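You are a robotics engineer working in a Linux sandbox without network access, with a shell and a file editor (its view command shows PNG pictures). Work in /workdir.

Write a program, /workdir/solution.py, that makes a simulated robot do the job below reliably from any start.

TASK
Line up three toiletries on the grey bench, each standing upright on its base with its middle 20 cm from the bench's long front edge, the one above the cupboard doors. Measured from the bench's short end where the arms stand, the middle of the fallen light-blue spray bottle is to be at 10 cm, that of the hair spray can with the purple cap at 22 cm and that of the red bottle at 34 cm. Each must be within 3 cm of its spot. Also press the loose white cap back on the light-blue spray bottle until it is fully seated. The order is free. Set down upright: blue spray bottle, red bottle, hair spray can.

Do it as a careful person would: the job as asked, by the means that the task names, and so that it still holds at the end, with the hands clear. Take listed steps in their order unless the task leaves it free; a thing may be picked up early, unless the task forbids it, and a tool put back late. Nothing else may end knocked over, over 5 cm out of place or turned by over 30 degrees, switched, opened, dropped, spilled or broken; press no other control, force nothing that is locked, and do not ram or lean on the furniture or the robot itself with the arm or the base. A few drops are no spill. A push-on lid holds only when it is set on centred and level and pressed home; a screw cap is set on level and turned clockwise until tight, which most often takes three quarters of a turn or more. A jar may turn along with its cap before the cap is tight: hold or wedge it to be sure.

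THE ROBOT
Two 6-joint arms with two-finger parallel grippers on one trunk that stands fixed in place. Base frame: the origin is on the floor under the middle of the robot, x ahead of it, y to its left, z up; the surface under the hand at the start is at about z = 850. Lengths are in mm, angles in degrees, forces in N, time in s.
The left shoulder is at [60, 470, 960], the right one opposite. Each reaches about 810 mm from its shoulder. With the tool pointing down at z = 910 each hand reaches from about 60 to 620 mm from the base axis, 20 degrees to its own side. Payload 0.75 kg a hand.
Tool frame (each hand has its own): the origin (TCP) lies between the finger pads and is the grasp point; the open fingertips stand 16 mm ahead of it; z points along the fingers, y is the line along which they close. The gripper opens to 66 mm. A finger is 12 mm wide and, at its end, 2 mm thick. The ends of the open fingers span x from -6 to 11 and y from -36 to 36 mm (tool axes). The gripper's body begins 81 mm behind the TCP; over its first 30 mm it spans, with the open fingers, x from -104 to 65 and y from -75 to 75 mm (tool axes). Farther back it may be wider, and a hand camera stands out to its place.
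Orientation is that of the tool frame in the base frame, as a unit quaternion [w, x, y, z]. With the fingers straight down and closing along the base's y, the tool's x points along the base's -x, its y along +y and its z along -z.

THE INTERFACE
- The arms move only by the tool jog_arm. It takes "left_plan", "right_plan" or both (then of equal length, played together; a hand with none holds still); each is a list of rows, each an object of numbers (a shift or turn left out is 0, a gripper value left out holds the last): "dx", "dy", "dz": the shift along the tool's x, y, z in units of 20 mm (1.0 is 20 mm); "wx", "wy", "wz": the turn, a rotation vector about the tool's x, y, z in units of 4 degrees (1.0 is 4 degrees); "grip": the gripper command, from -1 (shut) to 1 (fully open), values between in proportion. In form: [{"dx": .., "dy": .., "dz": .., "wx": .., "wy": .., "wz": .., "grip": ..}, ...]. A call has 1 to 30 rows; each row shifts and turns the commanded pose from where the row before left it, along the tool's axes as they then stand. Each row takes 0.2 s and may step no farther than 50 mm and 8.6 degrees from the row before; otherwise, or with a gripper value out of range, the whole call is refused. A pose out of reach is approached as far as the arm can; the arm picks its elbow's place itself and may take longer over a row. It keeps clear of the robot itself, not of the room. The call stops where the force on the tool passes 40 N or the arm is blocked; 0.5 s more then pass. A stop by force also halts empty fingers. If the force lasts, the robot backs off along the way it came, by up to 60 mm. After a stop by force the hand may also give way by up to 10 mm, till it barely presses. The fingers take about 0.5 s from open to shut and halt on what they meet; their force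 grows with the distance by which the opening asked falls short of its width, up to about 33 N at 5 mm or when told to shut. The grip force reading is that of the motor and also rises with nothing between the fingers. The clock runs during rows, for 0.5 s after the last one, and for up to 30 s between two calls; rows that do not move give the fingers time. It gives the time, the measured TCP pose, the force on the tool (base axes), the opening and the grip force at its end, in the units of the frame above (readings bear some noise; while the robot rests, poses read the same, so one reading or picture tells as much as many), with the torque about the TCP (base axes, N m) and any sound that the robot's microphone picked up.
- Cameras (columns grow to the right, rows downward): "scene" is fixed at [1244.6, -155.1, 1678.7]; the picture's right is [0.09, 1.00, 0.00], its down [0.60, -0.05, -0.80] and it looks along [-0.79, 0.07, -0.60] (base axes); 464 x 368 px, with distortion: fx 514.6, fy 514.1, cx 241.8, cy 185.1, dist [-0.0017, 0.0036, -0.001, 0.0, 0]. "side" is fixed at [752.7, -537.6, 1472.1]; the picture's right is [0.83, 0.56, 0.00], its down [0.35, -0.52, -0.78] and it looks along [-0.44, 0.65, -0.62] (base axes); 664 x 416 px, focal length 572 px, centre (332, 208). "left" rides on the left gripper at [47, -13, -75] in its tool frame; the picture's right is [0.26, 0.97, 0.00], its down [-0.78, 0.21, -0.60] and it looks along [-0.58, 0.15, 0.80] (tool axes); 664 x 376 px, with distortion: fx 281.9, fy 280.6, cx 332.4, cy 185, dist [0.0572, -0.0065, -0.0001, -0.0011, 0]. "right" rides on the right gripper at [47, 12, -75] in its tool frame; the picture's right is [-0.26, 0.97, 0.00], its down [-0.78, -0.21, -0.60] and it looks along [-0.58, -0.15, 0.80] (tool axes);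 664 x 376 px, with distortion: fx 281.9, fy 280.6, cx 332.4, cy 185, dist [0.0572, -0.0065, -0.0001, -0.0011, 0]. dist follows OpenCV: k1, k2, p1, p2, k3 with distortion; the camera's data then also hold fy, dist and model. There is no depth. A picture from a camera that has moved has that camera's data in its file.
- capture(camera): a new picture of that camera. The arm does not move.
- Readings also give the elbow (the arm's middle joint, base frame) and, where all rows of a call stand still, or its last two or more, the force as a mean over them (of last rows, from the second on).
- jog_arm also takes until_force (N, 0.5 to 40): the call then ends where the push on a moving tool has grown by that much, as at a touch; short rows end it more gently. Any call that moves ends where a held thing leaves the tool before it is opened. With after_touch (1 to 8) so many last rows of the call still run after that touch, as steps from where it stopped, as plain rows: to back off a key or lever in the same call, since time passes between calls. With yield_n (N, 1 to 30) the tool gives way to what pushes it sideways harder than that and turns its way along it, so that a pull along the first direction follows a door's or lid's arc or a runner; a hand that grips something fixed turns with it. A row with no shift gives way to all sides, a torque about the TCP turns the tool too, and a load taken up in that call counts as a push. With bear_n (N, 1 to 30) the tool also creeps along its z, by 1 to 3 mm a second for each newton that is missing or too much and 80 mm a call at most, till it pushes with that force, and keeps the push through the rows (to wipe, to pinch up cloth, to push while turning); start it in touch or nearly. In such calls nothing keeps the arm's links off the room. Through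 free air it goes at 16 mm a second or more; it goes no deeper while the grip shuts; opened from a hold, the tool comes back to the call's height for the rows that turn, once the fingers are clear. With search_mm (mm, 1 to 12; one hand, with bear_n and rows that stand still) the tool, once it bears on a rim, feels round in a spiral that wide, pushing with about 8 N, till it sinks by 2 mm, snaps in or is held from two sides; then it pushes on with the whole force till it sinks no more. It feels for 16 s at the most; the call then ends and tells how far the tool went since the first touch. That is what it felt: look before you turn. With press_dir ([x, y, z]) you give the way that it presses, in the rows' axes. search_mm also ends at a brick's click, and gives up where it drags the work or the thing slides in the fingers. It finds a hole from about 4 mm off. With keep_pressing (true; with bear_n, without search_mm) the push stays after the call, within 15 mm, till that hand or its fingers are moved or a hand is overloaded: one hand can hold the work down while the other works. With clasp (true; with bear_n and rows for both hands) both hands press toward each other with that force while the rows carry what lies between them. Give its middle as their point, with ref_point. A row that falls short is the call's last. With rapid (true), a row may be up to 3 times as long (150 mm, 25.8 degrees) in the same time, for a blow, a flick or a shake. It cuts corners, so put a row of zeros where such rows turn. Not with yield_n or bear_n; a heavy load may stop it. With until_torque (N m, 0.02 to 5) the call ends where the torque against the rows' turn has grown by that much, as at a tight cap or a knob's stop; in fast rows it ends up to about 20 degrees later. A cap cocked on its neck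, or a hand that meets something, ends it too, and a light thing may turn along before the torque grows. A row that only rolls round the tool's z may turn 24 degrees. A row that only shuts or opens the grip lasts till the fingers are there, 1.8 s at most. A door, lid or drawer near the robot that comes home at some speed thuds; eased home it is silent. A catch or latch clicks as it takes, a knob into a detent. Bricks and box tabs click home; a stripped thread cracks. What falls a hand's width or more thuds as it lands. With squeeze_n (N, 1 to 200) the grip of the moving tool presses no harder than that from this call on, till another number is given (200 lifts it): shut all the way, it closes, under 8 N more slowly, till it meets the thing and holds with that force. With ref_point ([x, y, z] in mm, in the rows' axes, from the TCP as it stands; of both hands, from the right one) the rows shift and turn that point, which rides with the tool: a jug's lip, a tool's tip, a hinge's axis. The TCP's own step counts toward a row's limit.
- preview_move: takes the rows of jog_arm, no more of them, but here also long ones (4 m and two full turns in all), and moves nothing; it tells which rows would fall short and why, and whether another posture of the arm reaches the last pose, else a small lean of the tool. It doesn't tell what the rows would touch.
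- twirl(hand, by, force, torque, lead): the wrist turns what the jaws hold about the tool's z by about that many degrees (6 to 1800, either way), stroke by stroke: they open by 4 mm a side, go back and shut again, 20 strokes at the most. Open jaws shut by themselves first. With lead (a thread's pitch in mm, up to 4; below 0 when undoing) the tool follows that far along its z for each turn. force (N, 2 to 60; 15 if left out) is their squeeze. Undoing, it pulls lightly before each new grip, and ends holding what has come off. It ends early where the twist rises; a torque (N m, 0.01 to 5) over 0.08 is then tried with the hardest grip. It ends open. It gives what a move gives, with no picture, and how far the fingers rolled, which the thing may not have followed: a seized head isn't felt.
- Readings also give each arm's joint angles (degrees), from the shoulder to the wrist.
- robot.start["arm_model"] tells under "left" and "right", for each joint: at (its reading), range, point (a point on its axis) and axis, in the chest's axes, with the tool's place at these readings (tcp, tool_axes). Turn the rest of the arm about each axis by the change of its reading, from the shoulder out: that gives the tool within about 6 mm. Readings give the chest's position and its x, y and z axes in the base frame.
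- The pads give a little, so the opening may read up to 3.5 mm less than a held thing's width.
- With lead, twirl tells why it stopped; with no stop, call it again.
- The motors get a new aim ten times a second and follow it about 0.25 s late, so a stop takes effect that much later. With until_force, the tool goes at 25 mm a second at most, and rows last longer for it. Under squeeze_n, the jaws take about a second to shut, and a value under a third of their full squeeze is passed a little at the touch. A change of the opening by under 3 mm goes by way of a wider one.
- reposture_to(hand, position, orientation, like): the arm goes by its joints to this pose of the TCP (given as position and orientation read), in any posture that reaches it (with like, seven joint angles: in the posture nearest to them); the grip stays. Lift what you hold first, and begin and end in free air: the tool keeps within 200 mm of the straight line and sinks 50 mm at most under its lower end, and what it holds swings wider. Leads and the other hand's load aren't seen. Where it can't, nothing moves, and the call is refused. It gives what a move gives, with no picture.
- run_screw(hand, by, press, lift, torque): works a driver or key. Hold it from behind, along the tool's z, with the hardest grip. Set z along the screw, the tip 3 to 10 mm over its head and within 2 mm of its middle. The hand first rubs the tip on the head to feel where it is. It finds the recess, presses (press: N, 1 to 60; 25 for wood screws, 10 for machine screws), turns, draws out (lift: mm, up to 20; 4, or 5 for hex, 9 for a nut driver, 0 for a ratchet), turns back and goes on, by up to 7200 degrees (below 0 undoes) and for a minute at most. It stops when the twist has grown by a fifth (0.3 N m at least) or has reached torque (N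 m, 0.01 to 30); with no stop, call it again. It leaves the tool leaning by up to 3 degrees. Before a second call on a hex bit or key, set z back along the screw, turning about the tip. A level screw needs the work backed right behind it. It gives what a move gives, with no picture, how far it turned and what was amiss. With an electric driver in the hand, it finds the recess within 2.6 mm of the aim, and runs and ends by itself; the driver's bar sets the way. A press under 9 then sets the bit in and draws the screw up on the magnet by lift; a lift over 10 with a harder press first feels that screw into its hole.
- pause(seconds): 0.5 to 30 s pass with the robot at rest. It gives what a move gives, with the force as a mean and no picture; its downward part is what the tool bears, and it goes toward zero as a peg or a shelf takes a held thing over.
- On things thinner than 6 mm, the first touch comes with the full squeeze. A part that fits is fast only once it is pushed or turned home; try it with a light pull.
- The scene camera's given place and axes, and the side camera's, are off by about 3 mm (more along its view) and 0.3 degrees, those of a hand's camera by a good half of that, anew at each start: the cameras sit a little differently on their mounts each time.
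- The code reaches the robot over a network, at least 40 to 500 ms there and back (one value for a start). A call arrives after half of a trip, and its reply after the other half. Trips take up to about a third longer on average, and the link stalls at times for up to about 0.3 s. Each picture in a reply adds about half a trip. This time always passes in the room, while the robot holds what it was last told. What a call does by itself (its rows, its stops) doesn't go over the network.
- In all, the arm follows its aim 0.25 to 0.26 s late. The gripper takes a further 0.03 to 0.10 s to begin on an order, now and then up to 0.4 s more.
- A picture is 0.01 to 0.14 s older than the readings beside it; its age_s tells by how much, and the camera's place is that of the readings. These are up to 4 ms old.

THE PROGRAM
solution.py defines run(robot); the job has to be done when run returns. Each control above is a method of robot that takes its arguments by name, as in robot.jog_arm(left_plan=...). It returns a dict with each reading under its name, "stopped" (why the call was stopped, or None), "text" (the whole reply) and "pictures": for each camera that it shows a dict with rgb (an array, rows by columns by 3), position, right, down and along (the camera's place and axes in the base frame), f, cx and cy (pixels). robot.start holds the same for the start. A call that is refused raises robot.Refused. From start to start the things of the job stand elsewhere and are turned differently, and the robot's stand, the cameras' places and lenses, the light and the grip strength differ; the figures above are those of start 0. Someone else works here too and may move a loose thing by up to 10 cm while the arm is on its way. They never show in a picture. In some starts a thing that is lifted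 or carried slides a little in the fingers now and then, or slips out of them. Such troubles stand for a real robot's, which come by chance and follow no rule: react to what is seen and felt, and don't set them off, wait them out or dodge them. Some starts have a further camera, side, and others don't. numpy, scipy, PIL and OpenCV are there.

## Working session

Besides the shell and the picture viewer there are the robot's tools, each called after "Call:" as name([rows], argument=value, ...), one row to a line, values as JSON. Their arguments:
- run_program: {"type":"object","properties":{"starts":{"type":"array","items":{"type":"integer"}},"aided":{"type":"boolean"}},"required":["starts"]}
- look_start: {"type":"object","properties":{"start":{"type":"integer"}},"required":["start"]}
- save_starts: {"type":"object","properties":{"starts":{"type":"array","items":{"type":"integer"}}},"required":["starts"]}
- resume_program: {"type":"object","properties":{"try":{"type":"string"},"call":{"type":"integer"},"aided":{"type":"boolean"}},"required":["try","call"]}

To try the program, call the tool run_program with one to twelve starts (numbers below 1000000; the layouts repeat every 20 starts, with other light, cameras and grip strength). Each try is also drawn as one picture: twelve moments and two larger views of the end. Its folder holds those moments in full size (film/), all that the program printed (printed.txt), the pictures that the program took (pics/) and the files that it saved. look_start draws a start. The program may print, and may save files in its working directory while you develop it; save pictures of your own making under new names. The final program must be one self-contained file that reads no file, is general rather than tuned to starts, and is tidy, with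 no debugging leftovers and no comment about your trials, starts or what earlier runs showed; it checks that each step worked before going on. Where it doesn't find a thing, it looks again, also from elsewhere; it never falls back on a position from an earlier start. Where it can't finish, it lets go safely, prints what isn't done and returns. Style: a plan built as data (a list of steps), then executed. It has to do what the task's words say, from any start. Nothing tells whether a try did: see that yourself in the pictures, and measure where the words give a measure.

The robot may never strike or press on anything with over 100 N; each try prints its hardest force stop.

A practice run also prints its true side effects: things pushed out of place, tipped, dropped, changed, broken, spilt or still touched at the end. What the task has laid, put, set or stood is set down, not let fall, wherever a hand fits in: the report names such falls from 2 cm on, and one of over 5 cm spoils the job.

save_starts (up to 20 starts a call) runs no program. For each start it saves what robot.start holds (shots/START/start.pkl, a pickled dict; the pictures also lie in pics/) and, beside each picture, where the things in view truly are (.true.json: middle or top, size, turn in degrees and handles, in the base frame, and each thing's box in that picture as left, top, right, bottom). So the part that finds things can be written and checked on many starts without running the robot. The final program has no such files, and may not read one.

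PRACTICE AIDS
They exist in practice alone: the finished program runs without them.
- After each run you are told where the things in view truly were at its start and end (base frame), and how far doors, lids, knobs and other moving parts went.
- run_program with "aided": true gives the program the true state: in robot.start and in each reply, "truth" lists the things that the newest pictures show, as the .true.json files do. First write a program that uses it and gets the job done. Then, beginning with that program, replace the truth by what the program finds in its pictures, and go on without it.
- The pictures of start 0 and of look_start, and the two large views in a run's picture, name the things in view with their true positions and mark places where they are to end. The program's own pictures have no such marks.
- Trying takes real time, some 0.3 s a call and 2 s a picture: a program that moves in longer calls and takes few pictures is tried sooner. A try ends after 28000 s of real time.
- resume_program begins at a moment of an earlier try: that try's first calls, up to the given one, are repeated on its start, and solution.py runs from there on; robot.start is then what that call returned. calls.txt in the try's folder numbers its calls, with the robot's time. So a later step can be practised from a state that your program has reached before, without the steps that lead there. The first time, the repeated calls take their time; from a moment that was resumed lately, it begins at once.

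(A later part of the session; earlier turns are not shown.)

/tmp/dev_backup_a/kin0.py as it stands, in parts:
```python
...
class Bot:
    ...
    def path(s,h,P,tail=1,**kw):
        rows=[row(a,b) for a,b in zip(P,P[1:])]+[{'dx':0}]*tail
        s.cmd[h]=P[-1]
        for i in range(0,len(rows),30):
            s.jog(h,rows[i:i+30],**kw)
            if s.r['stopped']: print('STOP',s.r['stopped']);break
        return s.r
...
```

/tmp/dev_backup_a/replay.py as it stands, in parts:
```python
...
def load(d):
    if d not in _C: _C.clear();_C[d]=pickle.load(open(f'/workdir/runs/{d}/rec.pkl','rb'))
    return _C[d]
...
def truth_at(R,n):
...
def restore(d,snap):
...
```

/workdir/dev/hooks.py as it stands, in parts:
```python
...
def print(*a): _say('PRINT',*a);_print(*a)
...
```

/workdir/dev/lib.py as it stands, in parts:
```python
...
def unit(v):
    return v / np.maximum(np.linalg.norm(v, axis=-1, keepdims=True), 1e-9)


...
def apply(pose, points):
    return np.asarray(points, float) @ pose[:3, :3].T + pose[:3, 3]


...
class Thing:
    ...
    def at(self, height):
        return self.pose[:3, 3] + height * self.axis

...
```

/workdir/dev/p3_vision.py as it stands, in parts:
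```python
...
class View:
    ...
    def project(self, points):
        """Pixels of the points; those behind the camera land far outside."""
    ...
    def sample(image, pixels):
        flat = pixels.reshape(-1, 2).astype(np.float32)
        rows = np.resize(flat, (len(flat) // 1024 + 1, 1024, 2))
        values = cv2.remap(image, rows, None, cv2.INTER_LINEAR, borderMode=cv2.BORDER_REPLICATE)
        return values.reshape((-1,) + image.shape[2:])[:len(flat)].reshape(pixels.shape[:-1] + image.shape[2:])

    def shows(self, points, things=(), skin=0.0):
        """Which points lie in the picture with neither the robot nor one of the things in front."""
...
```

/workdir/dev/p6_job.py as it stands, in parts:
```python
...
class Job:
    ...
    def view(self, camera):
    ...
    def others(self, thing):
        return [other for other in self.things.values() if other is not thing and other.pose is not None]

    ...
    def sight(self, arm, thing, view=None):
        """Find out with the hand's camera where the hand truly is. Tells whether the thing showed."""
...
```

```bash
cd /workdir; cat dev/hooks.py dev/x_stage.py dev/stats.py; ls runs dev
```

```text
# ================================================================ DEV HOOKS
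import re as _re, pickle as _pk, time as _tm, copy as _cp, traceback as _tb, sys as _sys
np.set_printoptions(precision=1, suppress=True, linewidth=200)
_TN={'spray':('face mist bottle','face mist spray button',81.0),'can':('hair spray can','lid',77.0),'red':('hair oil bottle','hair oil flip lid',81.5),'cap':('spray cap',None,24.5)}
class _Rec:
    def __init__(s,robot):
        s.r=robot;s.start=dict(robot.start)
        if 'noside' in _OPT: s.start['pictures']={k:v for k,v in robot.start['pictures'].items() if k!='side'}
        s.Refused=robot.Refused;s.log=[];s.truth={};s.n=0;s.take(robot.start);s.snaps=[]
    def take(s,r):
        T=r.get('truth') or []
        if isinstance(T,dict): T=T.get('things',[])
        for k,(a,b,h) in _TN.items():
            A=[t for t in T if t['name']==a]
            if not A: continue
            c=np.array(A[0]['centre'],float);B=[np.array(t['centre'],float) for t in T if t['name']==b and np.linalg.norm(np.array(t['centre'])-c)<110]
            s.truth[k]=dict(c=c,axis=unit(B[0]-c) if B else None,yaw=A[0]['yaw'],tilt=A[0]['tilt'],h=h,n=s.n)
    def __getattr__(s,name):
        def call(**kw):
            r=getattr(s.r,name)(**kw);s.n+=1
            if name=='capture': s.take(r)
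            if 'deaf' in _OPT: r=dict(r,heard=None)
            s.log.append((name,kw,r))
            if name!='capture':
                h='left' if 'left_plan' in kw or kw.get('hand')=='left' else 'right'
                extra=[l for l in r['text'].split('\n') if not l.startswith(('clock','left_','right_','chest','left joints','right joints','truth','stops so far'))]
                o={k:v for k,v in kw.items() if 'plan' not in k and k!='press_dir'}
                if name!='jog_arm': o={}
                if extra or o or "'grip': -1" in str(kw) or name!='jog_arm': _say('  call',s.n,name[:3],o,'pos',np.array(r[h+'_position']),'F',np.array(r[h+'_force']),'open',r[h+'_opening'],r[h+'_grip_force'],' / '.join(extra)[:300])
            return r
        return call
_LOG=[]
def _say(*a): _LOG.append(_re.sub(r'(?<=\S)  +',' ',' '.join(str(x) for x in a)).replace('[ ','['))
def _err(job,keys=None):
    out=''
    for k,t in job.things.items():
        T=job.robot.truth.get(k)
        if t.pose is None or T is None or (keys and k not in keys): continue
        out+=' | %s %s'%(k,t.at(T['h'])-T['c'])
        if not (t.resting and t.upright): out+=' ax%s/%s t%s'%(np.degrees(t.axis).round(0),None if T['axis'] is None else np.degrees(T['axis']).round(0),T['tilt'])
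        elif T['tilt']: out+=' TILT%s'%T['tilt']
        if k=='red': out+=' yaw%.0f'%((heading(t.pose[:3,0])-T['yaw']+90)%180-90)
    return out
def _wrap(name,brief=False):
    f=getattr(Job,name)
    def g(job,*a,**k):
        t0=_tm.process_time();n0=job.robot.n
        if not brief: _say('>',name,*[tuple(x) for x in a if isinstance(x,Move)],'call',n0)
        else:
            st={h:{q:v for q,v in vars(m).items() if q not in('robot','kin','held')} for h,m in job.arms.items()}
            job.robot.snaps.append(_cp.deepcopy(dict(name=name,n=n0,arms=st,held={h:next((k for k,t in job.things.items() if t is m.held),None) for h,m in job.arms.items()},things={k:(t.pose,t.resting,t.shape is CAPPED) for k,t in job.things.items()},cams=job.camera_poses,args=[x.hand if isinstance(x,Arm) else next((k for k,t in job.things.items() if t is x),None) for x in a])))
        ret=None
        try:
            ret=f(job,*a,**k);return ret
        finally:
            if brief:
                arm=next((x for x in a if isinstance(x,Arm)),None);th=next((x for x in a if isinstance(x,Thing)),None) or (arm and arm.held)
                keys=[k for k,t in job.things.items() if t is th]+(['spray'] if 'bottle' in name else [])
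                _say(' ',name,n0,'' if ret is None or ret is True or (isinstance(ret,list) and not ret) else 'RET %s'%ret,'' if 'undist' in name else _err(job,keys),'' if arm is None else 'err %s'%arm.error,'' if arm is None or arm.held is None else 'inhand %s ax %s'%(arm.in_hand[:3,3],np.degrees(arm.in_hand[:3,2])))
                if 'find' in name: _say('    errs',{h:m.error for h,m in job.arms.items()},'bench',job.bench and (job.bench.pose[:2,3],round(heading(job.bench.pose[:3,0]),1)))
            elif name=='pick' and job.transfer: _say('  transfer',job.transfer.hand,'cost %.1f'%job.transfer.cost,'pitch %.0f h %.0f'%(-np.degrees(np.arcsin(job.transfer.grasp[2,2])),job.transfer.grasp[2,3]))
    setattr(Job,name,g)
for _n in ('pick','set_down','press_on','check_cap','check_place','clear_hands','put_back'):
    if hasattr(Job,_n): _wrap(_n)
for _n in [n for n in vars(Job) if n.startswith(('sight','bottle_c','locate','find_things','check_undisturbed','measure','glance'))]: _wrap(_n,True)
def _wrap_arm(name):
    f=getattr(Arm,name)
    def g(arm,tool,*a,**k):
        t0=_tm.process_time();n0=arm.robot.n
        try: return f(arm,tool,*a,**k)
        finally: _say('   ',name,n0+1,'+%d'%(arm.robot.n-n0),'miss',difference(arm.tool,tool),*(('%.1fs'%(_tm.process_time()-t0),'q',arm.posture.round(0)) if name=='travel' else ()))
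    setattr(Arm,name,g)
_wrap_arm('travel');_wrap_arm('slide')
_run=run;_print=print
def print(*a): _say('PRINT',*a);_print(*a)
def run(robot):
    rec=_Rec(robot)
    try: _run(rec)
    except Exception:
        _say(_tb.format_exc());_print(_tb.format_exc()[-600:])
    open('log.txt','w').write('\n'.join(_LOG)+'\n')
    for name,kw,r in rec.log:
        for p in r.get('pictures',{}).values(): p['rgb']=cv2.imencode('.png',np.asarray(p['rgb']))[1]
    _pk.dump(dict(start=rec.start,log=rec.log,snaps=rec.snaps),open('rec.pkl','wb'))

_normal=_run
def _stage(robot,what):
    job=Job(robot);job.clear_hands();job.survey();P=job.planner
    rng=np.random.default_rng(int(abs(job.things['red'].pose[0,3])*100))
    if what=='cap':
        mv=next(m for m in (Move('cap',s) for s in P.resting_spots(job.things,'cap')) if P.transfer(job.things,m))
        job.pick(mv);arm=job.arm
        arm.travel(job.holding_upright(arm,mv.spot+70*UP),job.obstacles(arm),like=job.transfer.end_posture)
        arm.slide(turned(arm.tool,rotation(arm.tool[:3,1]*-15),arm.tool[:3,3]),within=8)
        arm.held=None;arm.open_to(66,rows=8)
    if what in('can','red'):
        t=job.things[what];mv=min((m for m in (Move(what,s) for s in P.resting_spots(job.things,what)) if P.transfer(job.things,m)),key=lambda m:P.transfer(job.things,m).cost)
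        job.pick(mv);arm=job.arm
        ax=np.cross(UP,unit((job.bench.spot(200,120)-t.middle)*(1,1,0))) if what=='can' else t.pose[:3,0]*np.sign(t.pose[0,0])
        arm.slide(shifted(turned(arm.tool,rotation(ax*28),arm.tool[:3,3]),-20*UP),within=8)
        arm.held=None;arm.open_to(66,rows=8);arm.slide(backed_off(arm.tool,60),within=15)
    if what=='blue':
        for _ in range(300):
            mv=Move('spray',job.bench.spot(rng.uniform(200,260),rng.uniform(170,260)),rng.uniform(-30,60),True)
            t=P.transfer(job.things,mv)
            if t and t.cost<45: break
        job.pick(mv);job.set_down(mv)
    job.things={k:t for k,t in job.things.items() if k!=what}
    for a in job.arms.values(): job.park(a,LOOKOUTS[0]);a.ease_off()
    for k in range(len(robot.log)-1,0,-1):
        if robot.log[k][0]!='capture': robot.start=dict(robot.start,**{q:v for q,v in robot.log[k][2].items() if q.startswith(('left_','right_'))});break
    robot.capture(camera='scene');print('STAGED',what,robot.truth['spray' if what=='blue' else what])
def _run(robot):
    what=_STAGE.get(int(round(robot.truth['red']['c'][0])))
    if what=='deaf': _OPT.append('deaf')
    elif what: _stage(robot,what)
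    _normal(robot)
_STAGE={525:'cap',558:'cap',606:'deaf',566:'blue',559:'blue',602:'can',528:'can',464:'red'}
import sys,re,glob
for d in sorted(sum((glob.glob(f'/workdir/runs/{p}*') for p in sys.argv[1:]),[]),key=lambda d:(d.split('/')[-1][:3],int(d.split('start')[1]))):
    L=open(d+'/log.txt').read().split('\n');out=d.split('/')[-1][4:]+':';step=None;tl=[]
    for l in L:
        m=re.match(r"> (\w+) \('(\w+)'",l)
        if m:
            if step=='set_down': out+=' t'+','.join(tl)
            step=m[1];tl=[]
            if step=='pick': out+=' | '+m[2]
        m=re.search(r'transfer (\w)\w+ cost (\S+) pitch (\S+) h (\S+)',l)
        if m: out+=' %s%s/%s'%(m[1],m[3].replace('-0','0'),m[4])
        if 'sight_held' in l and step=='set_down':
            m=re.search(r'\| \w+ (\[.*?\]).* t(\d+)',l)
            if m: tl.append(m[2]+('!%.0f'%e if (e:=max(abs(float(x)) for x in m[1][1:-1].split()))>6 else ''))
        if 'bear_n' in l and step=='press_on': out+=' '+re.search(r"bear_n': (\d+)",l)[1]+('S' if 'snap' in l else '')
        if 'PRINT' in l and 'Done' not in l: out+=' <'+l[15:60]+'>'
        if re.search('leant|blocked|thud|stopped in',l) and 'held thing' not in l: out+=' {'+l[-70:]+'}'
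    print(out)
dev:
build.sh
e1.py
e2.py
hooks.py
kin0.py
lib.py
mont.py
p1_geom.py
p2_shapes.py
p3_vision.py
p4_plan.py
p5_arm.py
p6_job.py
rect.py
replay.py
stats.py
sub.py
summ.py
t.py
t_bench.py
t_cap.py
t_capon.py
t_case.py
t_err.py
t_find.py
t_first.py
t_hand.py
t_held.py
t_joint.py
t_look.py
t_plan.py
t_rand.py
t_rect.py
t_resid.py
t_search.py
t_slide.py
t_vis.py
util.py
x_dropcap.py
x_stage.py

runs:
002_start0
003_start0
004_start0
005_start1
005_start13
005_start5
005_start6
006_start13
006_start2
006_start3
006_start4
006_start5
006_start6
007_start10
007_start11
007_start12
007_start14
007_start15
007_start16
007_start17
007_start18
007_start19
007_start7
007_start8
007_start9
009_start0
009_start1
009_start10
009_start3
009_start7
009_start8
011_start40
011_start41
011_start42
011_start43
011_start44
011_start45
011_start46
011_start47
011_start48
011_start49
012_start1
012_start10
012_start12
012_start15
012_start3
012_start6
013_start0
013_start1
013_start10
013_start12
013_start3
013_start4
013_start7
013_start8
```

```bash
cd /workdir; grep -n "press_on" -A60 runs/013_start7/log.txt | cut -c1-330 | head -90; python dev/stats.py 007 009 011 | sed 's/.*| cap/cap/' | cut -c1-80
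```

```text
93:> press_on ('cap', None, None, False) call 125
94-    travel 126 +1 miss [-0.7 0.3 0.1 1. 0.6 -4.3] 0.2s q [37. 13. 76. 32. 78. -71.]
95-  check_undisturbed 126 
96-  sight_held 130 | cap [-3.8 -1.7 0.1] ax[-0. 1. 57.]/None t1 err [-1.3 1.7 0.2 -1.1 -7.1 -1.5] inhand [16.5 1. 22.5] ax [-32.3 2.4 -47.2]
97-  sight 130 | spray [-3.7 -0.1 -0.2] err [-1.8 2.5 0. -0.7 -3.6 -2. ] inhand [16.5 1. 22.5] ax [-32.3 2.4 -47.2]
98-  sight_cap_on_bottle 129 | spray [-3.7 -0.1 -0.2] | cap [-3.5 1.8 -0.4] ax[0. 1. 57.]/None t1 err [-1.8 2.5 0. -0.7 -3.6 -2. ] inhand [16.5 1. 22.5] ax [-32.3 2.4 -47.2]
99-    slide 131 +2 miss [-0.2 -0.2 0.2 0.4 -0.2 -0.7]
100-  sight_held 133 | cap [-4.4 2.5 -0.2] ax[-0. 0. 57.]/None t1 err [-1.7 2.5 0.1 -0.9 -3.3 -1.9] inhand [16.8 1.1 22.6] ax [-32.3 2.4 -47.3]
101-  sight 133 | spray [-3.9 0.9 -0.3] err [-1.7 2.5 0.1 -0.9 -3.5 -1.5] inhand [16.8 1.1 22.6] ax [-32.3 2.4 -47.3]
102-  sight_cap_on_bottle 132 | spray [-3.9 0.9 -0.3] | cap [-4.4 2.4 0.2] ax[-0. 0. 57.]/None t1 err [-1.7 2.5 0.1 -0.9 -3.5 -1.5] inhand [16.8 1.1 22.6] ax [-32.3 2.4 -47.3]
103-    slide 134 +4 miss [-0.1 -0.3 -0.1 0.1 -0.6 1. ]
104-  sight_held 138 | cap [-3.9 2.4 0.5] ax[-0. 0. 57.]/None t1 err [-1.6 2.5 0.1 -1. -3.2 -1.4] inhand [16.8 1.1 22.9] ax [-32.3 2.3 -47.3]
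105-  sight 138 | spray [-3.6 1.2 -0.3] err [-1.6 2.4 0.2 -1. -3.1 -1.5] inhand [16.8 1.1 22.9] ax [-32.3 2.3 -47.3]
106-  sight_cap_on_bottle 137 | spray [-3.6 1.2 -0.3] | cap [-3.8 2.4 0.4] ax[-0. 0. 57.]/None t1 err [-1.6 2.4 0.2 -1. -3.1 -1.5] inhand [16.8 1.1 22.9] ax [-32.3 2.3 -47.3]
107-    slide 139 +4 miss [-0.3 0.1 -0.1 0.4 -0.1 -2.7]
108-  sight_held 143 | cap [-3.9 1.9 0.2] ax[0. 0. 57.]/None t1 err [-1.6 2.4 0.2 -1. -3.1 -1.4] inhand [16.9 0.9 22.6] ax [-32.4 2.4 -47.2]
109-  sight 143 | spray [-3.5 1.4 -0.2] err [-1.5 2.4 0.2 -1. -3.1 -1.4] inhand [16.9 0.9 22.6] ax [-32.4 2.4 -47.2]
110-  sight_cap_on_bottle 142 | spray [-3.5 1.4 -0.2] | cap [-3.9 1.9 0.3] ax[0. 0. 57.]/None t1 err [-1.5 2.4 0.2 -1. -3.1 -1.4] inhand [16.9 0.9 22.6] ax [-32.4 2.4 -47.2]
111-  call 144 jog {'bear_n': 4.0} pos [372.6 -109.9 1023.6] F [8.1 5.2 8.4] open 31.4 33.1 
112-  sight_held 145 | cap [-3.5 1.8 0.8] ax[-2. -1. 57.]/None t2 err [-1.4 2.4 0.2 -1.1 -2.7 -1.3] inhand [16.8 1.1 22.4] ax [-32.5 2.7 -47.1]
113-  sight 145 | spray [-3. 1.2 -0.1] err [-1.2 2.5 0.2 -1. -2.3 -1.8] inhand [16.8 1.1 22.4] ax [-32.5 2.7 -47.1]
114-  sight_cap_on_bottle 144 | spray [-3. 1.2 -0.1] | cap [-3.3 2.1 0.3] ax[-1. -1. 57.]/None t2 err [-1.2 2.5 0.2 -1. -2.3 -1.8] inhand [16.8 1.1 22.4] ax [-32.5 2.7 -47.1]
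115-  call 146 jog {'bear_n': 12.0} pos [372.4 -107.1 1020.8] F [9.8 4.3 18.2] open 31.4 31.8 heard: snap
116-  sight_held 147 | cap [-3.1 2.1 -0.3] ax[-0. 1. 57.]/None t1 err [-1.1 2.5 0.3 -1. -2.1 -1.8] inhand [17.4 1.6 21.6] ax [-35.6 0.1 -44.9]
117-  sight 147 | spray [-3.2 1.7 0. ] TILT1 err [-0.9 2.5 0.3 -1. -2.4 -1.8] inhand [17.4 1.6 21.6] ax [-35.6 0.1 -44.9]
118-  sight_cap_on_bottle 146 | spray [-3.2 1.7 0. ] TILT1 | cap [-3.1 1.8 -0.3] ax[-0. 1. 57.]/None t1 err [-0.9 2.5 0.3 -1. -2.4 -1.8] inhand [17.4 1.6 21.6] ax [-35.6 0.1 -44.9]
119-  call 148 jog {'bear_n': 20.0} pos [373.1 -104.7 1020.1] F [8.4 4.3 27.3] open 31.4 32.7 
120-  sight_held 149 | cap [-3.4 1.9 -0.2] ax[0. 2. 57.]/None t2 err [-0.9 2.5 0.4 -1.1 -2.2 -1.8] inhand [17.3 2.1 20.6] ax [-37.2 -1.6 -43.6]
121-  sight 149 | spray [-2.7 3. -0.8] TILT2 err [-0.8 2.4 0.4 -1. -2.4 -1.9] inhand [17.3 2.1 20.6] ax [-37.2 -1.6 -43.6]
122-  sight_cap_on_bottle 148 | spray [-2.7 3. -0.8] TILT2 | cap [-3.3 1.7 -0.3] ax[0. 2. 57.]/None t2 err [-0.8 2.4 0.4 -1. -2.4 -1.9] inhand [17.3 2.1 20.6] ax [-37.2 -1.6 -43.6]
123-  call 150 jog {'bear_n': 27.0} pos [373.5 -103.5 1011.4] F [4.4 1.9 32.1] open 31.8 33.0 
124-  sight_held 151 | cap [-2.9 2.2 -8.9] ax[-1. 1. 57.]/None t3 err [-0.7 2.5 0.4 -1.1 -2.1 -1.9] inhand [17.3 2.1 20.6] ax [-37.2 -1.6 -43.6]
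125-  sight 151 | spray [-1.9 2.8 -0.8] TILT2 err [-0.6 2.2 0.5 -1.1 -2.2 -1.8] inhand [17.3 2.1 20.6] ax [-37.2 -1.6 -43.6]
126-  sight_cap_on_bottle 150 | spray [-1.9 2.8 -0.8] TILT2 | cap [-3. 2.1 -8.9] ax[-1. 1. 57.]/None t3 err [-0.6 2.2 0.5 -1.1 -2.2 -1.8] inhand [17.3 2.1 20.6] ax [-37.2 -1.6 -43.6]
127-  call 152 rep {} pos [373.1 -103. 1011.9] F [-0.9 -0.9 6.1] open 31.4 32.9 
128-    slide 153 +2 miss [-0.6 0.3 0.1 0.9 -0.3 -4.2]
129-  bottle_comes_along 151 RET False | spray [-3.9 1.8 -9.8] TILT3 | cap [-4.6 2.4 -8.5] ax[-0. 2. 57.]/None t3 err [-0.7 2.2 0.5 -1.1 -2.4 -1.9] inhand [17.3 2.1 20.6] ax [-37.2 -1.6 -43.6]
130-    slide 156 +1 miss [-0.7 -0.2 0.1 0.2 -2.4 -3.7]
131-  sight_held 157 | cap [-4.4 2. -8.5] ax[-1. 2. 57.]/None t3 err [-1. 2.1 0.4 -0.8 -3.2 -2.3] inhand [17.3 2.1 20.6] ax [-37.2 -1.6 -43.6]
132-  sight 157 RET False | spray [-4.9 4.8 -56.8] TILT3 err [-1. 2.1 0.4 -0.8 -3.2 -2.3] inhand [17.3 2.1 20.6] ax [-37.2 -1.6 -43.6]
133-  sight_cap_on_bottle 156 RET False | spray [-4.9 4.8 -56.8] TILT3 | cap [-4.4 2. -8.5] ax[-1. 2. 57.]/None t3 err [-1. 2.1 0.4 -0.8 -3.2 -2.3] inhand [17.3 2.1 20.6] ax [-37.2 -1.6 -43.6]
134-PRINT Setback: the blue spray bottle isn't where it was
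135-> clear_hands call 157
136-> put_back call 157
137-  call 158 jog {} pos [411. -177.9 1009.7] F [-0.9 1.6 1.3] open 31.4 32.3 heard: pop / stopped in row 28 (right hand): the force on the tool passed its limit at 58 N (the readings are from after the stop); the commanded pose is now the measured one
138-    travel 158 +1 miss [8.9 -11.4 -0.9 31.4 22.8 100.9] 0.3s q [34. -5. 123. 58. 15. -77.]
139-  call 159 jog {'bear_n': 3.0} pos [411.1 -176.9 1010.2] F [-0.1 -2.1 3.1] open 31.4 31.9 
140-  call 160 rep {} pos [411.1 -177.1 1009.8] F [-0.4 -2.8 4. ] open 31.4 32.6 
141-    slide 163 +0 miss [0. 0. 0. 30.2 38.8 -34.4]
142-PRINT Setback: the right arm can't reach its aim
143-> clear_hands call 162
144-    slide 164 +1 miss [-0.7 0.6 0.1 -0.4 -1.2 -5. ]
145-  glance 164 | red [-2.6 0.6 -0.7] yaw-0 | can [-6.4 0.1 0.2] | spray [-4.7 1.6 0.3] ax[-52. -25. -0.]/None t90 | cap [119.9 41. 138.4] TILT96 
146-    travel 168 +1 miss [-0.3 -0.1 -0.1 2. -0.1 -1.8] 0.3s q [45. -4. 76. 1. 100. -14.]
147-  find_things 172 RET ['white cap'] | red [-2.6 0.8 -0.6] yaw0 | can [-3.3 1.2 0.3] | spray [-3.6 1.3 0.5] ax[-52. -24. 0.]/None t90 | cap [119.9 40. 138.4] TILT95 
148-    errs {'right': array([-1.4, 1.7, -0.9, -2.7, -7.7, -0. ]), 'left': array([-4.1, 2.2, 0.9, -13.3, -2.6, 7.4])} bench (array([267.4, 79.4]), 0.0)
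149-    travel 173 +1 miss [-0.2 0.1 -0.2 2.3 0. -2. ] 0.0s q [74. -2. 76. -13. 92. 45.]
150-    travel 174 +1 miss [1. 0.5 0.2 0.4 1.2 -5.3] 0.0s q [63. -4. 80. -5. 103. 16.]
151-  find_things 178 RET ['white cap'] | red [-2.6 0.8 -0.6] yaw-0 | can [-3. 1.2 0.3] | spray [-3.3 1.5 0.6] ax[-52. -24. 0.]/None t90 | cap [119.9 40. 138.4] TILT95 
152-    errs {'right': array([-2.2, 0.8, -1.4, 1. , -8.7, -2.7]), 'left': array([-3.5, 2.9, 0.7, -14. , -1.1, 3.9])} bench (array([267.4, 79.4]), 0.0)
153-    travel 179 +1 miss [-0.2 0.5 0.1 0.2 0.2 -4.9] 0.0s q [20. 9. 61. 11. 102. -58.]
cap r72/33 4 11S 3 | can l5/100 t1
cap r56/33 4 11S 3
cap r56/33 4 11S 3
cap r72/33 4 11S 3 | can l5/100 t0
cap r56/33 4 11S 3 | can l35/100 t0 | red r50/125 t2 | can l5/100 t1
cap r72/33 4 11S 3 | can l5/100 t1
cap r72/33 4 11S 3 | can l20/86 t0
cap r72/33 4 11S 3 | can r50/100 t3
cap r56/33 4 11S 3
cap r72/33 4 11 20S 3 | can l5/100 t1
cap r72/33 4 11S 3 | can l20/86 t1
cap r72/33 4 11S 3 | can l5/100 <the hair spray can isn't where it was> | can l5
cap r72/33 4 12S 3 | can l5/86 t0
cap r72/33 4 12S 3 | can l5/86 t3,1
cap r56/33 4 12S 3
cap r56/33 4 12S 3
cap r56/33 4S 3
cap r72/33 4 12S 3 | can l5/86 t0
cap r72/33 4 12S 3 | can l5/86 t1
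cap r72/33 4 12S 3
cap r72/33 4 12S 3 | can l5/86 t2!7
cap r72/33 4S 3
cap r80/33 4 12S 3
cap r64/33 4 12S 3 | can l5/86 <the hair spray can has slid in the fingers> | ca
cap r72/33 4 12S 3
cap r56/33 4 12S 3
cap r56/33 4 12S 3
cap r64/33 4 12S 3
```

```bash
cd /workdir; cat dev/replay.py dev/t_cap.py dev/t_capon.py; grep -n "press_on" -A30 runs/013_start12/log.txt | cut -c1-300 | head -50
```

```text
import sys,pickle,copy,numpy as np,cv2
sys.path.insert(0,'/workdir/dev')
import lib
from lib import *
np.set_printoptions(precision=1,suppress=True,linewidth=200)
TN={'spray':('face mist bottle','face mist spray button',81.0),'can':('hair spray can','lid',77.0),'red':('hair oil bottle','hair oil flip lid',81.5),'cap':('spray cap',None,24.5)}
_C={}
def load(d):
    if d not in _C: _C.clear();_C[d]=pickle.load(open(f'/workdir/runs/{d}/rec.pkl','rb'))
    return _C[d]
class Fake:
    Refused=RuntimeError
    def __init__(s,R,n): s.R=R;s.n=n;s.start=R['start'];s.drop=()
    def capture(s,camera):
        L=s.R['log'];lo=s.n;hi=s.n
        while lo>0 and L[lo-1][0]=='capture': lo-=1
        while hi<len(L) and L[hi][0]=='capture': hi+=1
        for i in list(range(s.n,hi))+list(range(s.n-1,lo-1,-1)):
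            if L[i][1]['camera']==camera:
                p=dict(L[i][2]['pictures'][camera]);p['rgb']=cv2.imdecode(p['rgb'],-1);return {'pictures':{camera:p}}
        raise KeyError(camera)
def truth_at(R,n):
    out={}
    for name,kw,r in [(None,None,R['start'])]+R['log'][:n]:
        T=r.get('truth') or []
        if isinstance(T,dict): T=T.get('things',[])
        if name not in(None,'capture'): continue
        for k,(a,b,h) in TN.items():
            A=[t for t in T if t['name']==a]
            if not A: continue
            c=np.array(A[0]['centre'],float);B=[np.array(t['centre'],float) for t in T if t['name']==b and np.linalg.norm(np.array(t['centre'])-c)<110]
            out[k]=dict(c=c,axis=unit(B[0]-c) if B else None,yaw=A[0]['yaw'],tilt=A[0]['tilt'],h=h)
    return out
def restore(d,snap):
    R=load(d);s=copy.deepcopy(snap);job=Job(Fake(R,s['n']))
    for k in list(job.things):
        if k not in s['things']: del job.things[k];continue
        t=job.things[k];t.pose,t.resting,c=s['things'][k]
        if c: t.shape=CAPPED
    for h,a in job.arms.items():
        vars(a).update(s['arms'][h]);a.held=job.things.get(s['held'][h])
    job.camera_poses=s['cams']
    return job,[job.arms.get(x) or job.things.get(x) for x in s['args']]
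def snap(d,name,n):
    return restore(d,next(s for s in load(d)['snaps'] if s['name']==name and s['n']==n))
def overlay(view,things,scale=1.0,hidden=()):
    im=cv2.resize((view.rgb[...,::-1]*255).astype(np.uint8),None,fx=scale,fy=scale,interpolation=cv2.INTER_CUBIC)
    for t in things:
        if t.pose is None: continue
        o=visible_outline(view,t,[x for x in (*things,*hidden) if x is not t and x.pose is not None])
        if len(o.points)<6: continue
        off,tr=find_edges(view,o,3.0)
        for p,w in zip(o.pixels,tr): cv2.circle(im,tuple(((p+.5)*scale).astype(int)),1,(0,255,0) if w>.2 else (255,0,255),-1)
    return im
def sheet(ims,cols,path='/tmp/m.png'):
    h=max(i.shape[0] for i in ims);w=max(i.shape[1] for i in ims)
    ims=[cv2.copyMakeBorder(i,0,h-i.shape[0],0,w-i.shape[1],0) for i in ims];ims+=[ims[0]*0]*(-len(ims)%cols)
    cv2.imwrite(path,np.vstack([np.hstack(ims[i:i+cols]) for i in range(0,len(ims),cols)]))
import sys,glob;sys.path.insert(0,'/workdir/dev')
from replay import *
from multiprocessing import Pool
def one(d):
    R=load(d);out=[]
    S=[s for s in R['snaps'] if s['name']=='find_things']
    for i,s in enumerate(S[:4]):
        for ns in (0,1):
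            job,_=restore(d,s);T=truth_at(R,s['n'])['cap'];cap=job.things['cap'];cap.pose=None
            if ns: job.fixed=['scene']
            job.bench=Bench((270,80),0);del job.things['cap']
            V=[job.view(c) for c in job.fixed],[job.view(h) for h in job.arms]
            job.find_things(*V);V=V[0]+V[1];o=list(job.things.values())
            l=f"{d[4:]} {i} ns{ns} tilt{T['tilt']}"
            for post in (False,True):
                m=search(V,cap,o,(post,))
                if m.pose is None: l+=' | none';continue
                c=cap.copy_at(m.pose);l+=' | e%.0f sh%.2f len%.0f'%(np.linalg.norm(c.middle-T['c']),m.share,m.length)
                if post: l+=' head%.0f top%.3f base%.3f'%(heading(c.axis),end_shading(V,c,o,49.),end_shading(V,c,o,0.))
            out.append(l)
    return out
if __name__=='__main__':
    ds=sorted(p.split('/')[-1] for a in sys.argv[1:] for p in glob.glob(f'/workdir/runs/{a}*'))
    with Pool(2) as P:
        for o in P.imap(one,ds): print('\n'.join(o),flush=True)
import sys,glob;sys.path.insert(0,'/workdir/dev')
from replay import *
from multiprocessing import Pool
def one(d):
    R=load(d);out=[]
    for s in R['snaps']:
        if s['name']!='find_things' or s['things']['spray'][0] is None or s['things']['spray'][0][2,2]<.9: continue
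        job,_=restore(d,s);job.fixed=['scene'] if int(d[-1])%2 else job.fixed
        V=[job.view(c) for c in job.fixed],[job.view(h) for h in job.arms]
        b=job.things['spray'];true=b.shape is CAPPED
        th=[t for t in job.things.values() if t.pose is not None];b.shape=CAPPED
        fit(V[0],th)
        for v in V[1]: follow_in_hand_view(v,[t.copy_at(t.pose.copy()) for t in th])
        V=V[0]+V[1];fit(V,th)
        m=match(V,b,job.others(b)).share;b.shape=SPRAY;m2=match(V,b,job.others(b)).share
        out.append((true,m-m2))
    return out
if __name__=='__main__':
    ds=sorted(p.split('/')[-1] for a in sys.argv[1:] for p in glob.glob(f'/workdir/runs/{a}*'))
    with Pool(2) as P: r=np.array(sum(P.map(one,ds,1),[]))
    for k in(0,1): v=r[r[:,0]==k,1];print(k,len(v),np.percentile(v,[0,5,50,95,100])*100)
123:> press_on ('cap', None, None, False) call 152
124-    travel 153 +1 miss [-0.3 0.2 0. 1.4 0.5 -2.1] 0.2s q [60. 8. 83. -29. 72. 66.]
125-  check_undisturbed 153 
126-  sight_held 157 | cap [3.2 -2.2 1. ] ax[0. 0. 57.]/None t179 err [-2.3 -0.9 1. 2.1 -4.6 1. ] inhand [17.5 0.8 25.4] ax [-32.2 0.1 -47.4]
127-  sight 157 | spray [-1.6 -1.8 -0.3] err [-1.9 -1.2 0.7 -2.2 -4.6 0.2] inhand [17.5 0.8 25.4] ax [-32.2 0.1 -47.4]
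128-  sight_cap_on_bottle 156 | spray [-1.6 -1.8 -0.3] | cap [-1. -2.2 0.1] ax[0. 0. 57.]/None t179 err [-1.9 -1.2 0.7 -2.2 -4.6 0.2] inhand [17.5 0.8 25.4] ax [-32.2 0.1 -47.4]
129-    slide 158 +1 miss [-0.1 0.1 -0.1 -0.8 -0.9 -2. ]
130-  sight_held 159 | cap [-1.2 -1.7 0.8] ax[-0. 0. 57.]/None t179 err [-1.9 -1.2 0.7 -2.2 -4.6 0.1] inhand [16.8 0.7 24.6] ax [-32. 0.1 -47.5]
131-  sight 159 | spray [-1.3 -1.9 -0.3] err [-2. -1.2 0.7 -2.2 -4.6 0.1] inhand [16.8 0.7 24.6] ax [-32. 0.1 -47.5]
132-  sight_cap_on_bottle 158 | spray [-1.3 -1.9 -0.3] | cap [-1.2 -1.7 0.8] ax[-0. 0. 57.]/None t179 err [-2. -1.2 0.7 -2.2 -4.6 0.1] inhand [16.8 0.7 24.6] ax [-32. 0.1 -47.5]
133-  call 160 jog {} pos [376.8 -120.2 1057. ] F [-0.4 1.2 12.8] open 31.6 20.7 heard: click
134-    slide 160 +4 miss [-0. -0.3 0. 1. -0.5 2.5]
135-  sight_held 164 | cap [-1.4 -1.8 0.4] ax[-1. -0. 57.]/None t180 err [-2. -1.2 0.8 -2.2 -4.5 0.2] inhand [15.7 0.5 21.5] ax [-31.4 -0.2 -47.9]
136-  sight 164 | spray [-1.3 -2.3 -0.3] err [-1.9 -1.3 0.8 -2.2 -4.7 0.3] inhand [15.7 0.5 21.5] ax [-31.4 -0.2 -47.9]
137-  sight_cap_on_bottle 163 | spray [-1.3 -2.3 -0.3] | cap [-1.4 -2. 0.6] ax[-1. -0. 57.]/None t180 err [-1.9 -1.3 0.8 -2.2 -4.7 0.3] inhand [15.7 0.5 21.5] ax [-31.4 -0.2 -47.9]
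138-    slide 165 +4 miss [0.5 -0.5 -0.1 1.1 -0.6 4.5]
139-  sight_held 169 | cap [1. -2.7 -1.9] ax[6. -2. 57.]/None t177 err [-1.9 -1.3 0.8 -2.2 -4.7 0.3] inhand [14.3 0.3 19.8] ax [-36.9 -1.9 -43.8]
140-  sight 169 | spray [-1.1 -1.9 -0.4] err [-1.9 -1.3 0.8 -2.2 -4.7 0.5] inhand [14.3 0.3 19.8] ax [-36.9 -1.9 -43.8]
141-  sight_cap_on_bottle 168 | spray [-1.1 -1.9 -0.4] | cap [1. -2.8 -1.7] ax[6. -2. 57.]/None t177 err [-1.9 -1.3 0.8 -2.2 -4.7 0.5] inhand [14.3 0.3 19.8] ax [-36.9 -1.9 -43.8]
142-  call 170 jog {'bear_n': 4.0} pos [375.3 -119.6 1047.9] F [-4.9 -11.4 8.5] open 31.4 21.2 
143-  sight_held 171 | cap [1.9 -2.9 -1.7] ax[6. -2. 57.]/None t177 err [-1.9 -1.3 0.8 -2.2 -4.7 0.5] inhand [14.3 0.3 19.7] ax [-36.9 -2. -43.8]
144-  sight 171 | spray [-1.1 -2.1 -0.4] err [-1.9 -1.3 0.8 -2.2 -4.7 0.6] inhand [14.3 0.3 19.7] ax [-36.9 -2. -43.8]
145-  sight_cap_on_bottle 170 | spray [-1.1 -2.1 -0.4] | cap [1.9 -2.8 -1.6] ax[6. -2. 57.]/None t177 err [-1.9 -1.3 0.8 -2.2 -4.7 0.6] inhand [14.3 0.3 19.7] ax [-36.9 -2. -43.8]
146-  call 172 rep {} pos [376.3 -119.9 1048.6] F [-0.6 0.4 9.1] open 31.4 21.3 
147-    slide 173 +1 miss [-0.3 0.6 -0.1 -1.2 -0.2 -6.5]
148-  bottle_comes_along 171 RET False | spray [-1.1 -2.1 -0.4] | cap [1.7 -3.3 -1.4] ax[7. -2. 57.]/None t177 err [-1.9 -1.3 0.8 -2.2 -4.8 0.6] inhand [14.3 0.3 19.7] ax [-36.9 -2. -43.8]
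149-    slide 175 +0 miss [0. 0. 0. 0. 0. -10.8]
150-  sight_held 175 | cap [2. -2.6 -2.1] ax[7. -1. 57.]/None t177 err [-1.9 -1.3 0.8 -2.2 -4.8 0.6] inhand [13.9 0.8 19.7] ax [-36.9 -1.4 -43.8]
151-  sight 175 | spray [-1.2 -2.6 -0.4] err [-2. -1.2 0.8 -2.2 -4.7 0.5] inhand [13.9 0.8 19.7] ax [-36.9 -1.4 -43.8]
152-  sight_cap_on_bottle 174 | spray [-1.2 -2.6 -0.4] | cap [2. -2.5 -2.1] ax[7. -1. 57.]/None t177 err [-2. -1.2 0.8 -2.2 -4.7 0.5] inhand [13.9 0.8 19.7] ax [-36.9 -1.4 -43.8]
153-    slide 176 +4 miss [-0.4 0.3 -0.1 0.3 0.7 -3.7]
--
224:> press_on ('cap', None, None, False) call 246
225-    travel 247 +1 miss [-0.2 0.1 0.2 -0.8 1.1 -3.7] 0.1s q [60. 8. 83. -29. 72. 66.]
226-  check_undisturbed 247 
227-  sight_held 251 | cap [2.1 -2.1 0.5] ax[0. 0. 57.]/None t179 err [-2.3 -0.9 0.9 1.5 -4.6 1. ] inhand [19.4 0.5 25.6] ax [-32.3 -0.1 -47.3]
228-  sight 251 | spray [-2. -1.9 -0.3] err [-2.1 -1. 0.9 -2.3 -4.2 0.3] inhand [19.4 0.5 25.6] ax [-32.3 -0.1 -47.3]
229-  sight_cap_on_bottle 250 | spray [-2. -1.9 -0.3] | cap [-1.6 -1.7 -0.1] ax[0. 0. 57.]/None t179 err [-2.1 -1. 0.9 -2.3 -4.2 0.3] inhand [19.4 0.5 25.6] ax [-32.3 -0.1 -47.3]
230-    slide 252 +3 miss [-0.4 0.2 -0. 0.3 0.1 -3.4]
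231-  sight_held 255 | cap [-1.5 -1.6 0.4] ax[0. 0. 57.]/None t179 err [-2.1 -1. 0.9 -2.3 -4.2 0.3] inhand [18.6 0.7 24.9] ax [-32.3 -0.2 -47.4]
232-  sight 255 | spray [-2. -1.8 -0.3] err [-2.2 -1. 0.9 -2.3 -4.3 0.2] inhand [18.6 0.7 24.9] ax [-32.3 -0.2 -47.4]
233-  sight_cap_on_bottle 254 | spray [-2. -1.8 -0.3] | cap [-1.5 -1.7 0.3] ax[0. 0. 57.]/None t179 err [-2.2 -1. 0.9 -2.3 -4.3 0.2] inhand [18.6 0.7 24.9] ax [-32.3 -0.2 -47.4]
234-  call 256 jog {} pos [376. -118.8 1057.4] F [5.5 12.5 16.9] open 31.4 21.0 heard: click
235-    slide 256 +4 miss [0.6 -0.5 0.2 0.7 0.1 5.8]
236-  sight_held 260 | cap [-1. -1.4 0.4] ax[-0. -0. 57.]/None t179 err [-2.2 -1.1 1. -2.3 -4.1 0.2] inhand [18.5 0.9 25.1] ax [-32.4 -0. -47.3]
237-  sight 260 | spray [-1.3 -1.5 -0.3] err [-2.1 -1.1 0.9 -2.4 -4.2 0.4] inhand [18.5 0.9 25.1] ax [-32.4 -0. -47.3]
238-  sight_cap_on_bottle 259 | spray [-1.3 -1.5 -0.3] | cap [-1.1 -1.5 0.5] ax[-0. -0. 57.]/None t179 err [-2.1 -1.1 0.9 -2.4 -4.2 0.4] inhand [18.5 0.9 25.1] ax [-32.4 -0. -47.3]
239-    slide 261 +4 miss [-0.1 -0.1 -0.2 0.5 -0. 0.1]
240-  sight_held 265 | cap [4.2 -1.5 -13.2] ax[-0. 0. 57.]/None t179 err [-2.1 -1.1 1. -2.4 -4.2 0.4] inhand [18.5 0.9 25.1] ax [-32.4 -0. -47.3]
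241-  sight 265 | spray [-1.6 -1.6 -0.3] TILT1 err [-2.1 -1.2 1. -1.9 -4.2 0.6] inhand [18.5 0.9 25.1] ax [-32.4 -0. -47.3]
```

```bash
cd /workdir; export OMP_NUM_THREADS=1; cat > dev/t_inv.py <<'E'
import sys,glob;sys.path.insert(0,'/workdir/dev')
from replay import *
from multiprocessing import Pool
def one(d):
    R=load(d);out=[]
    for s in R['snaps']:
        if s['name']!='sight' or s['args'][1]!='cap': continue
        job,a=restore(d,s);arm,cap=a[:2];T=truth_at(R,s['n']+1)['cap']
        v=job.view(arm.hand)
        if not job.sight(arm,cap,v): continue
        o=job.others(cap)
        res=[]
        for h in (49.,0.):
            around = np.radians(np.arange(0, 360, 20))
            disc = apply(cap.pose, [(r * math.cos(a), r * math.sin(a), h) for r in (5.0, 11.0) for a in around])
            toward=v.eye-cap.at(h);outward=unit(cap.at(h)-cap.middle)
            w=32*v.focal[0]*(toward@outward)/(toward@toward)
            sh=v.sample(v.rgb,v.project(disc)).mean(axis=1);ok=v.shows(disc,o)
            res.append('w%.0f vis%.1f sd%.3f m%.2f'%(w,ok.mean(),sh[ok].std()/sh[ok].mean(),sh[ok].mean()) if w>0 and ok.sum()>3 else '-')
        out.append(f"{d} {s['n']} tilt{T['tilt']} d{np.linalg.norm(v.eye-cap.middle):.0f} "+' | '.join(res))
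    return out
if __name__=='__main__':
    ds=sorted(p.split('/')[-1] for a in sys.argv[1:] for p in glob.glob(f'/workdir/runs/{a}*'))
    with Pool(2) as P:
        for o in P.imap(one,ds): print('\n'.join(o[:9]),flush=True)
E
timeout 550 python dev/t_inv.py 013_start12 011 009 2>&1 | cut -c1-100
```

```text
009_start0 41 tilt0 d157 w49 vis1.0 sd0.049 m0.62 | -
009_start0 43 tilt0 d132 w54 vis1.0 sd0.104 m0.59 | -
009_start0 45 tilt0 d93 w55 vis1.0 sd0.169 m0.56 | -
009_start0 101 tilt0 d159 w49 vis1.0 sd0.015 m0.72 | -
009_start0 103 tilt0 d134 w55 vis1.0 sd0.029 m0.71 | -
009_start0 107 tilt0 d94 w59 vis1.0 sd0.031 m0.69 | -
009_start1 42 tilt0 d153 w50 vis1.0 sd0.010 m0.53 | -
009_start1 44 tilt0 d139 w53 vis1.0 sd0.045 m0.50 | -
009_start1 49 tilt0 d96 w57 vis1.0 sd0.088 m0.44 | -
009_start1 102 tilt0 d156 w50 vis1.0 sd0.033 m0.54 | -
009_start1 104 tilt0 d135 w54 vis1.0 sd0.040 m0.61 | -
009_start1 109 tilt0 d96 w57 vis1.0 sd0.045 m0.63 | -
009_start10 78 tilt0 d153 w52 vis1.0 sd0.011 m0.54 | -
009_start10 80 tilt0 d135 w54 vis1.0 sd0.067 m0.49 | -
009_start10 84 tilt0 d94 w55 vis1.0 sd0.091 m0.48 | -
009_start10 138 tilt0 d155 w50 vis1.0 sd0.049 m0.64 | -
009_start10 140 tilt0 d134 w54 vis1.0 sd0.056 m0.59 | -
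009_start10 145 tilt0 d95 w56 vis1.0 sd0.069 m0.60 | -
009_start3 174 tilt0 d161 w30 vis1.0 sd0.007 m0.69 | -
009_start3 176 tilt0 d135 w34 vis1.0 sd0.009 m0.66 | -
009_start3 180 tilt0 d94 w23 vis1.0 sd0.011 m0.65 | -
009_start7 139 tilt0 d154 w34 vis1.0 sd0.009 m0.71 | -
009_start7 141 tilt0 d134 w35 vis1.0 sd0.009 m0.63 | -
009_start7 143 tilt0 d92 w25 vis1.0 sd0.011 m0.70 | -
009_start8 97 tilt0 d157 w43 vis1.0 sd0.061 m0.54 | -
009_start8 99 tilt0 d134 w46 vis1.0 sd0.147 m0.49 | -
009_start8 102 tilt0 d95 w42 vis1.0 sd0.077 m0.38 | -
009_start8 194 tilt0 d156 w32 vis1.0 sd0.011 m0.67 | -
009_start8 196 tilt0 d134 w34 vis1.0 sd0.014 m0.69 | -
009_start8 200 tilt0 d93 w26 vis1.0 sd0.022 m0.71 | -
011_start40 35 tilt0 d155 w50 vis1.0 sd0.058 m0.55 | -
011_start40 37 tilt0 d138 w54 vis1.0 sd0.076 m0.49 | -
011_start40 42 tilt0 d96 w59 vis1.0 sd0.173 m0.53 | -
011_start40 94 tilt0 d156 w50 vis1.0 sd0.013 m0.75 | -
011_start40 98 tilt0 d135 w56 vis1.0 sd0.014 m0.73 | -
011_start40 103 tilt0 d94 w59 vis1.0 sd0.012 m0.65 | -
011_start41 34 tilt0 d148 w54 vis1.0 sd0.012 m0.52 | -
011_start41 36 tilt0 d134 w55 vis1.0 sd0.069 m0.46 | -
011_start41 39 tilt0 d92 w56 vis1.0 sd0.141 m0.50 | -
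011_start41 312 tilt0 d154 w50 vis1.0 sd0.010 m0.66 | -
011_start41 314 tilt0 d135 w54 vis1.0 sd0.010 m0.70 | -
011_start41 319 tilt0 d95 w55 vis1.0 sd0.016 m0.64 | -
011_start42 34 tilt0 d155 w50 vis1.0 sd0.040 m0.58 | -
011_start42 36 tilt0 d135 w55 vis1.0 sd0.076 m0.61 | -
011_start42 38 tilt0 d92 w56 vis1.0 sd0.166 m0.56 | -
011_start42 155 tilt0 d156 w49 vis1.0 sd0.011 m0.80 | -
011_start42 157 tilt0 d133 w55 vis1.0 sd0.021 m0.77 | -
011_start42 162 tilt0 d93 w55 vis1.0 sd0.022 m0.74 | -
011_start43 121 tilt0 d160 w48 vis1.0 sd0.036 m0.75 | -
011_start43 123 tilt0 d136 w54 vis1.0 sd0.013 m0.73 | -
011_start43 125 tilt0 d94 w56 vis1.0 sd0.119 m0.40 | -
011_start44 156 tilt0 d157 w56 vis1.0 sd0.020 m0.94 | -
011_start44 158 tilt0 d135 w64 vis1.0 sd0.165 m0.55 | -
011_start44 163 tilt0 d96 w70 vis1.0 sd0.066 m0.45 | -
011_start45 64 tilt0 d154 w49 vis1.0 sd0.069 m0.59 | -
011_start45 67 tilt0 d139 w54 vis1.0 sd0.052 m0.52 | -
011_start45 69 tilt0 d96 w56 vis1.0 sd0.115 m0.52 | -
011_start45 117 tilt0 d156 w40 vis1.0 sd0.005 m0.69 | -
011_start45 119 tilt0 d133 w44 vis1.0 sd0.022 m0.61 | -
011_start45 123 tilt0 d93 w40 vis1.0 sd0.060 m0.56 | -
011_start46 8 tilt0 d162 w49 vis1.0 sd0.015 m0.82 | -
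011_start46 10 tilt0 d137 w54 vis1.0 sd0.014 m0.74 | -
011_start46 13 tilt0 d95 w58 vis1.0 sd0.041 m0.69 | -
011_start46 131 tilt0 d153 w51 vis1.0 sd0.013 m0.68 | -
011_start46 133 tilt0 d134 w56 vis1.0 sd0.014 m0.69 | -
011_start46 137 tilt0 d92 w57 vis1.0 sd0.016 m0.67 | -
011_start47 96 tilt0 d156 w34 vis1.0 sd0.007 m0.70 | -
011_start47 98 tilt0 d135 w35 vis1.0 sd0.008 m0.67 | -
011_start47 100 tilt0 d92 w24 vis1.0 sd0.020 m0.69 | -
011_start48 119 tilt0 d158 w32 vis1.0 sd0.006 m0.78 | -
011_start48 121 tilt0 d135 w34 vis1.0 sd0.008 m0.72 | -
011_start48 125 tilt0 d94 w26 vis1.0 sd0.017 m0.78 | -
011_start49 124 tilt0 d157 w41 vis1.0 sd0.011 m0.77 | -
011_start49 127 tilt0 d134 w44 vis1.0 sd0.007 m0.70 | -
011_start49 131 tilt0 d95 w38 vis1.0 sd0.022 m0.69 | -
013_start12 12 tilt0 d162 w48 vis1.0 sd0.046 m0.50 | -
013_start12 14 tilt0 d136 w55 vis1.0 sd0.031 m0.48 | -
013_start12 18 tilt0 d94 w58 vis1.0 sd0.118 m0.49 | -
013_start12 82 tilt90 d158 w6 vis1.0 sd0.099 m0.26 | -
013_start12 84 tilt90 d136 w4 vis1.0 sd0.157 m0.24 | -
013_start12 88 tilt90 d94 - | -
013_start12 142 tilt180 d155 w33 vis1.0 sd0.191 m0.23 | -
013_start12 144 tilt180 d134 w33 vis1.0 sd0.165 m0.22 | -
013_start12 148 tilt180 d93 w22 vis1.0 sd0.141 m0.21 | -
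```

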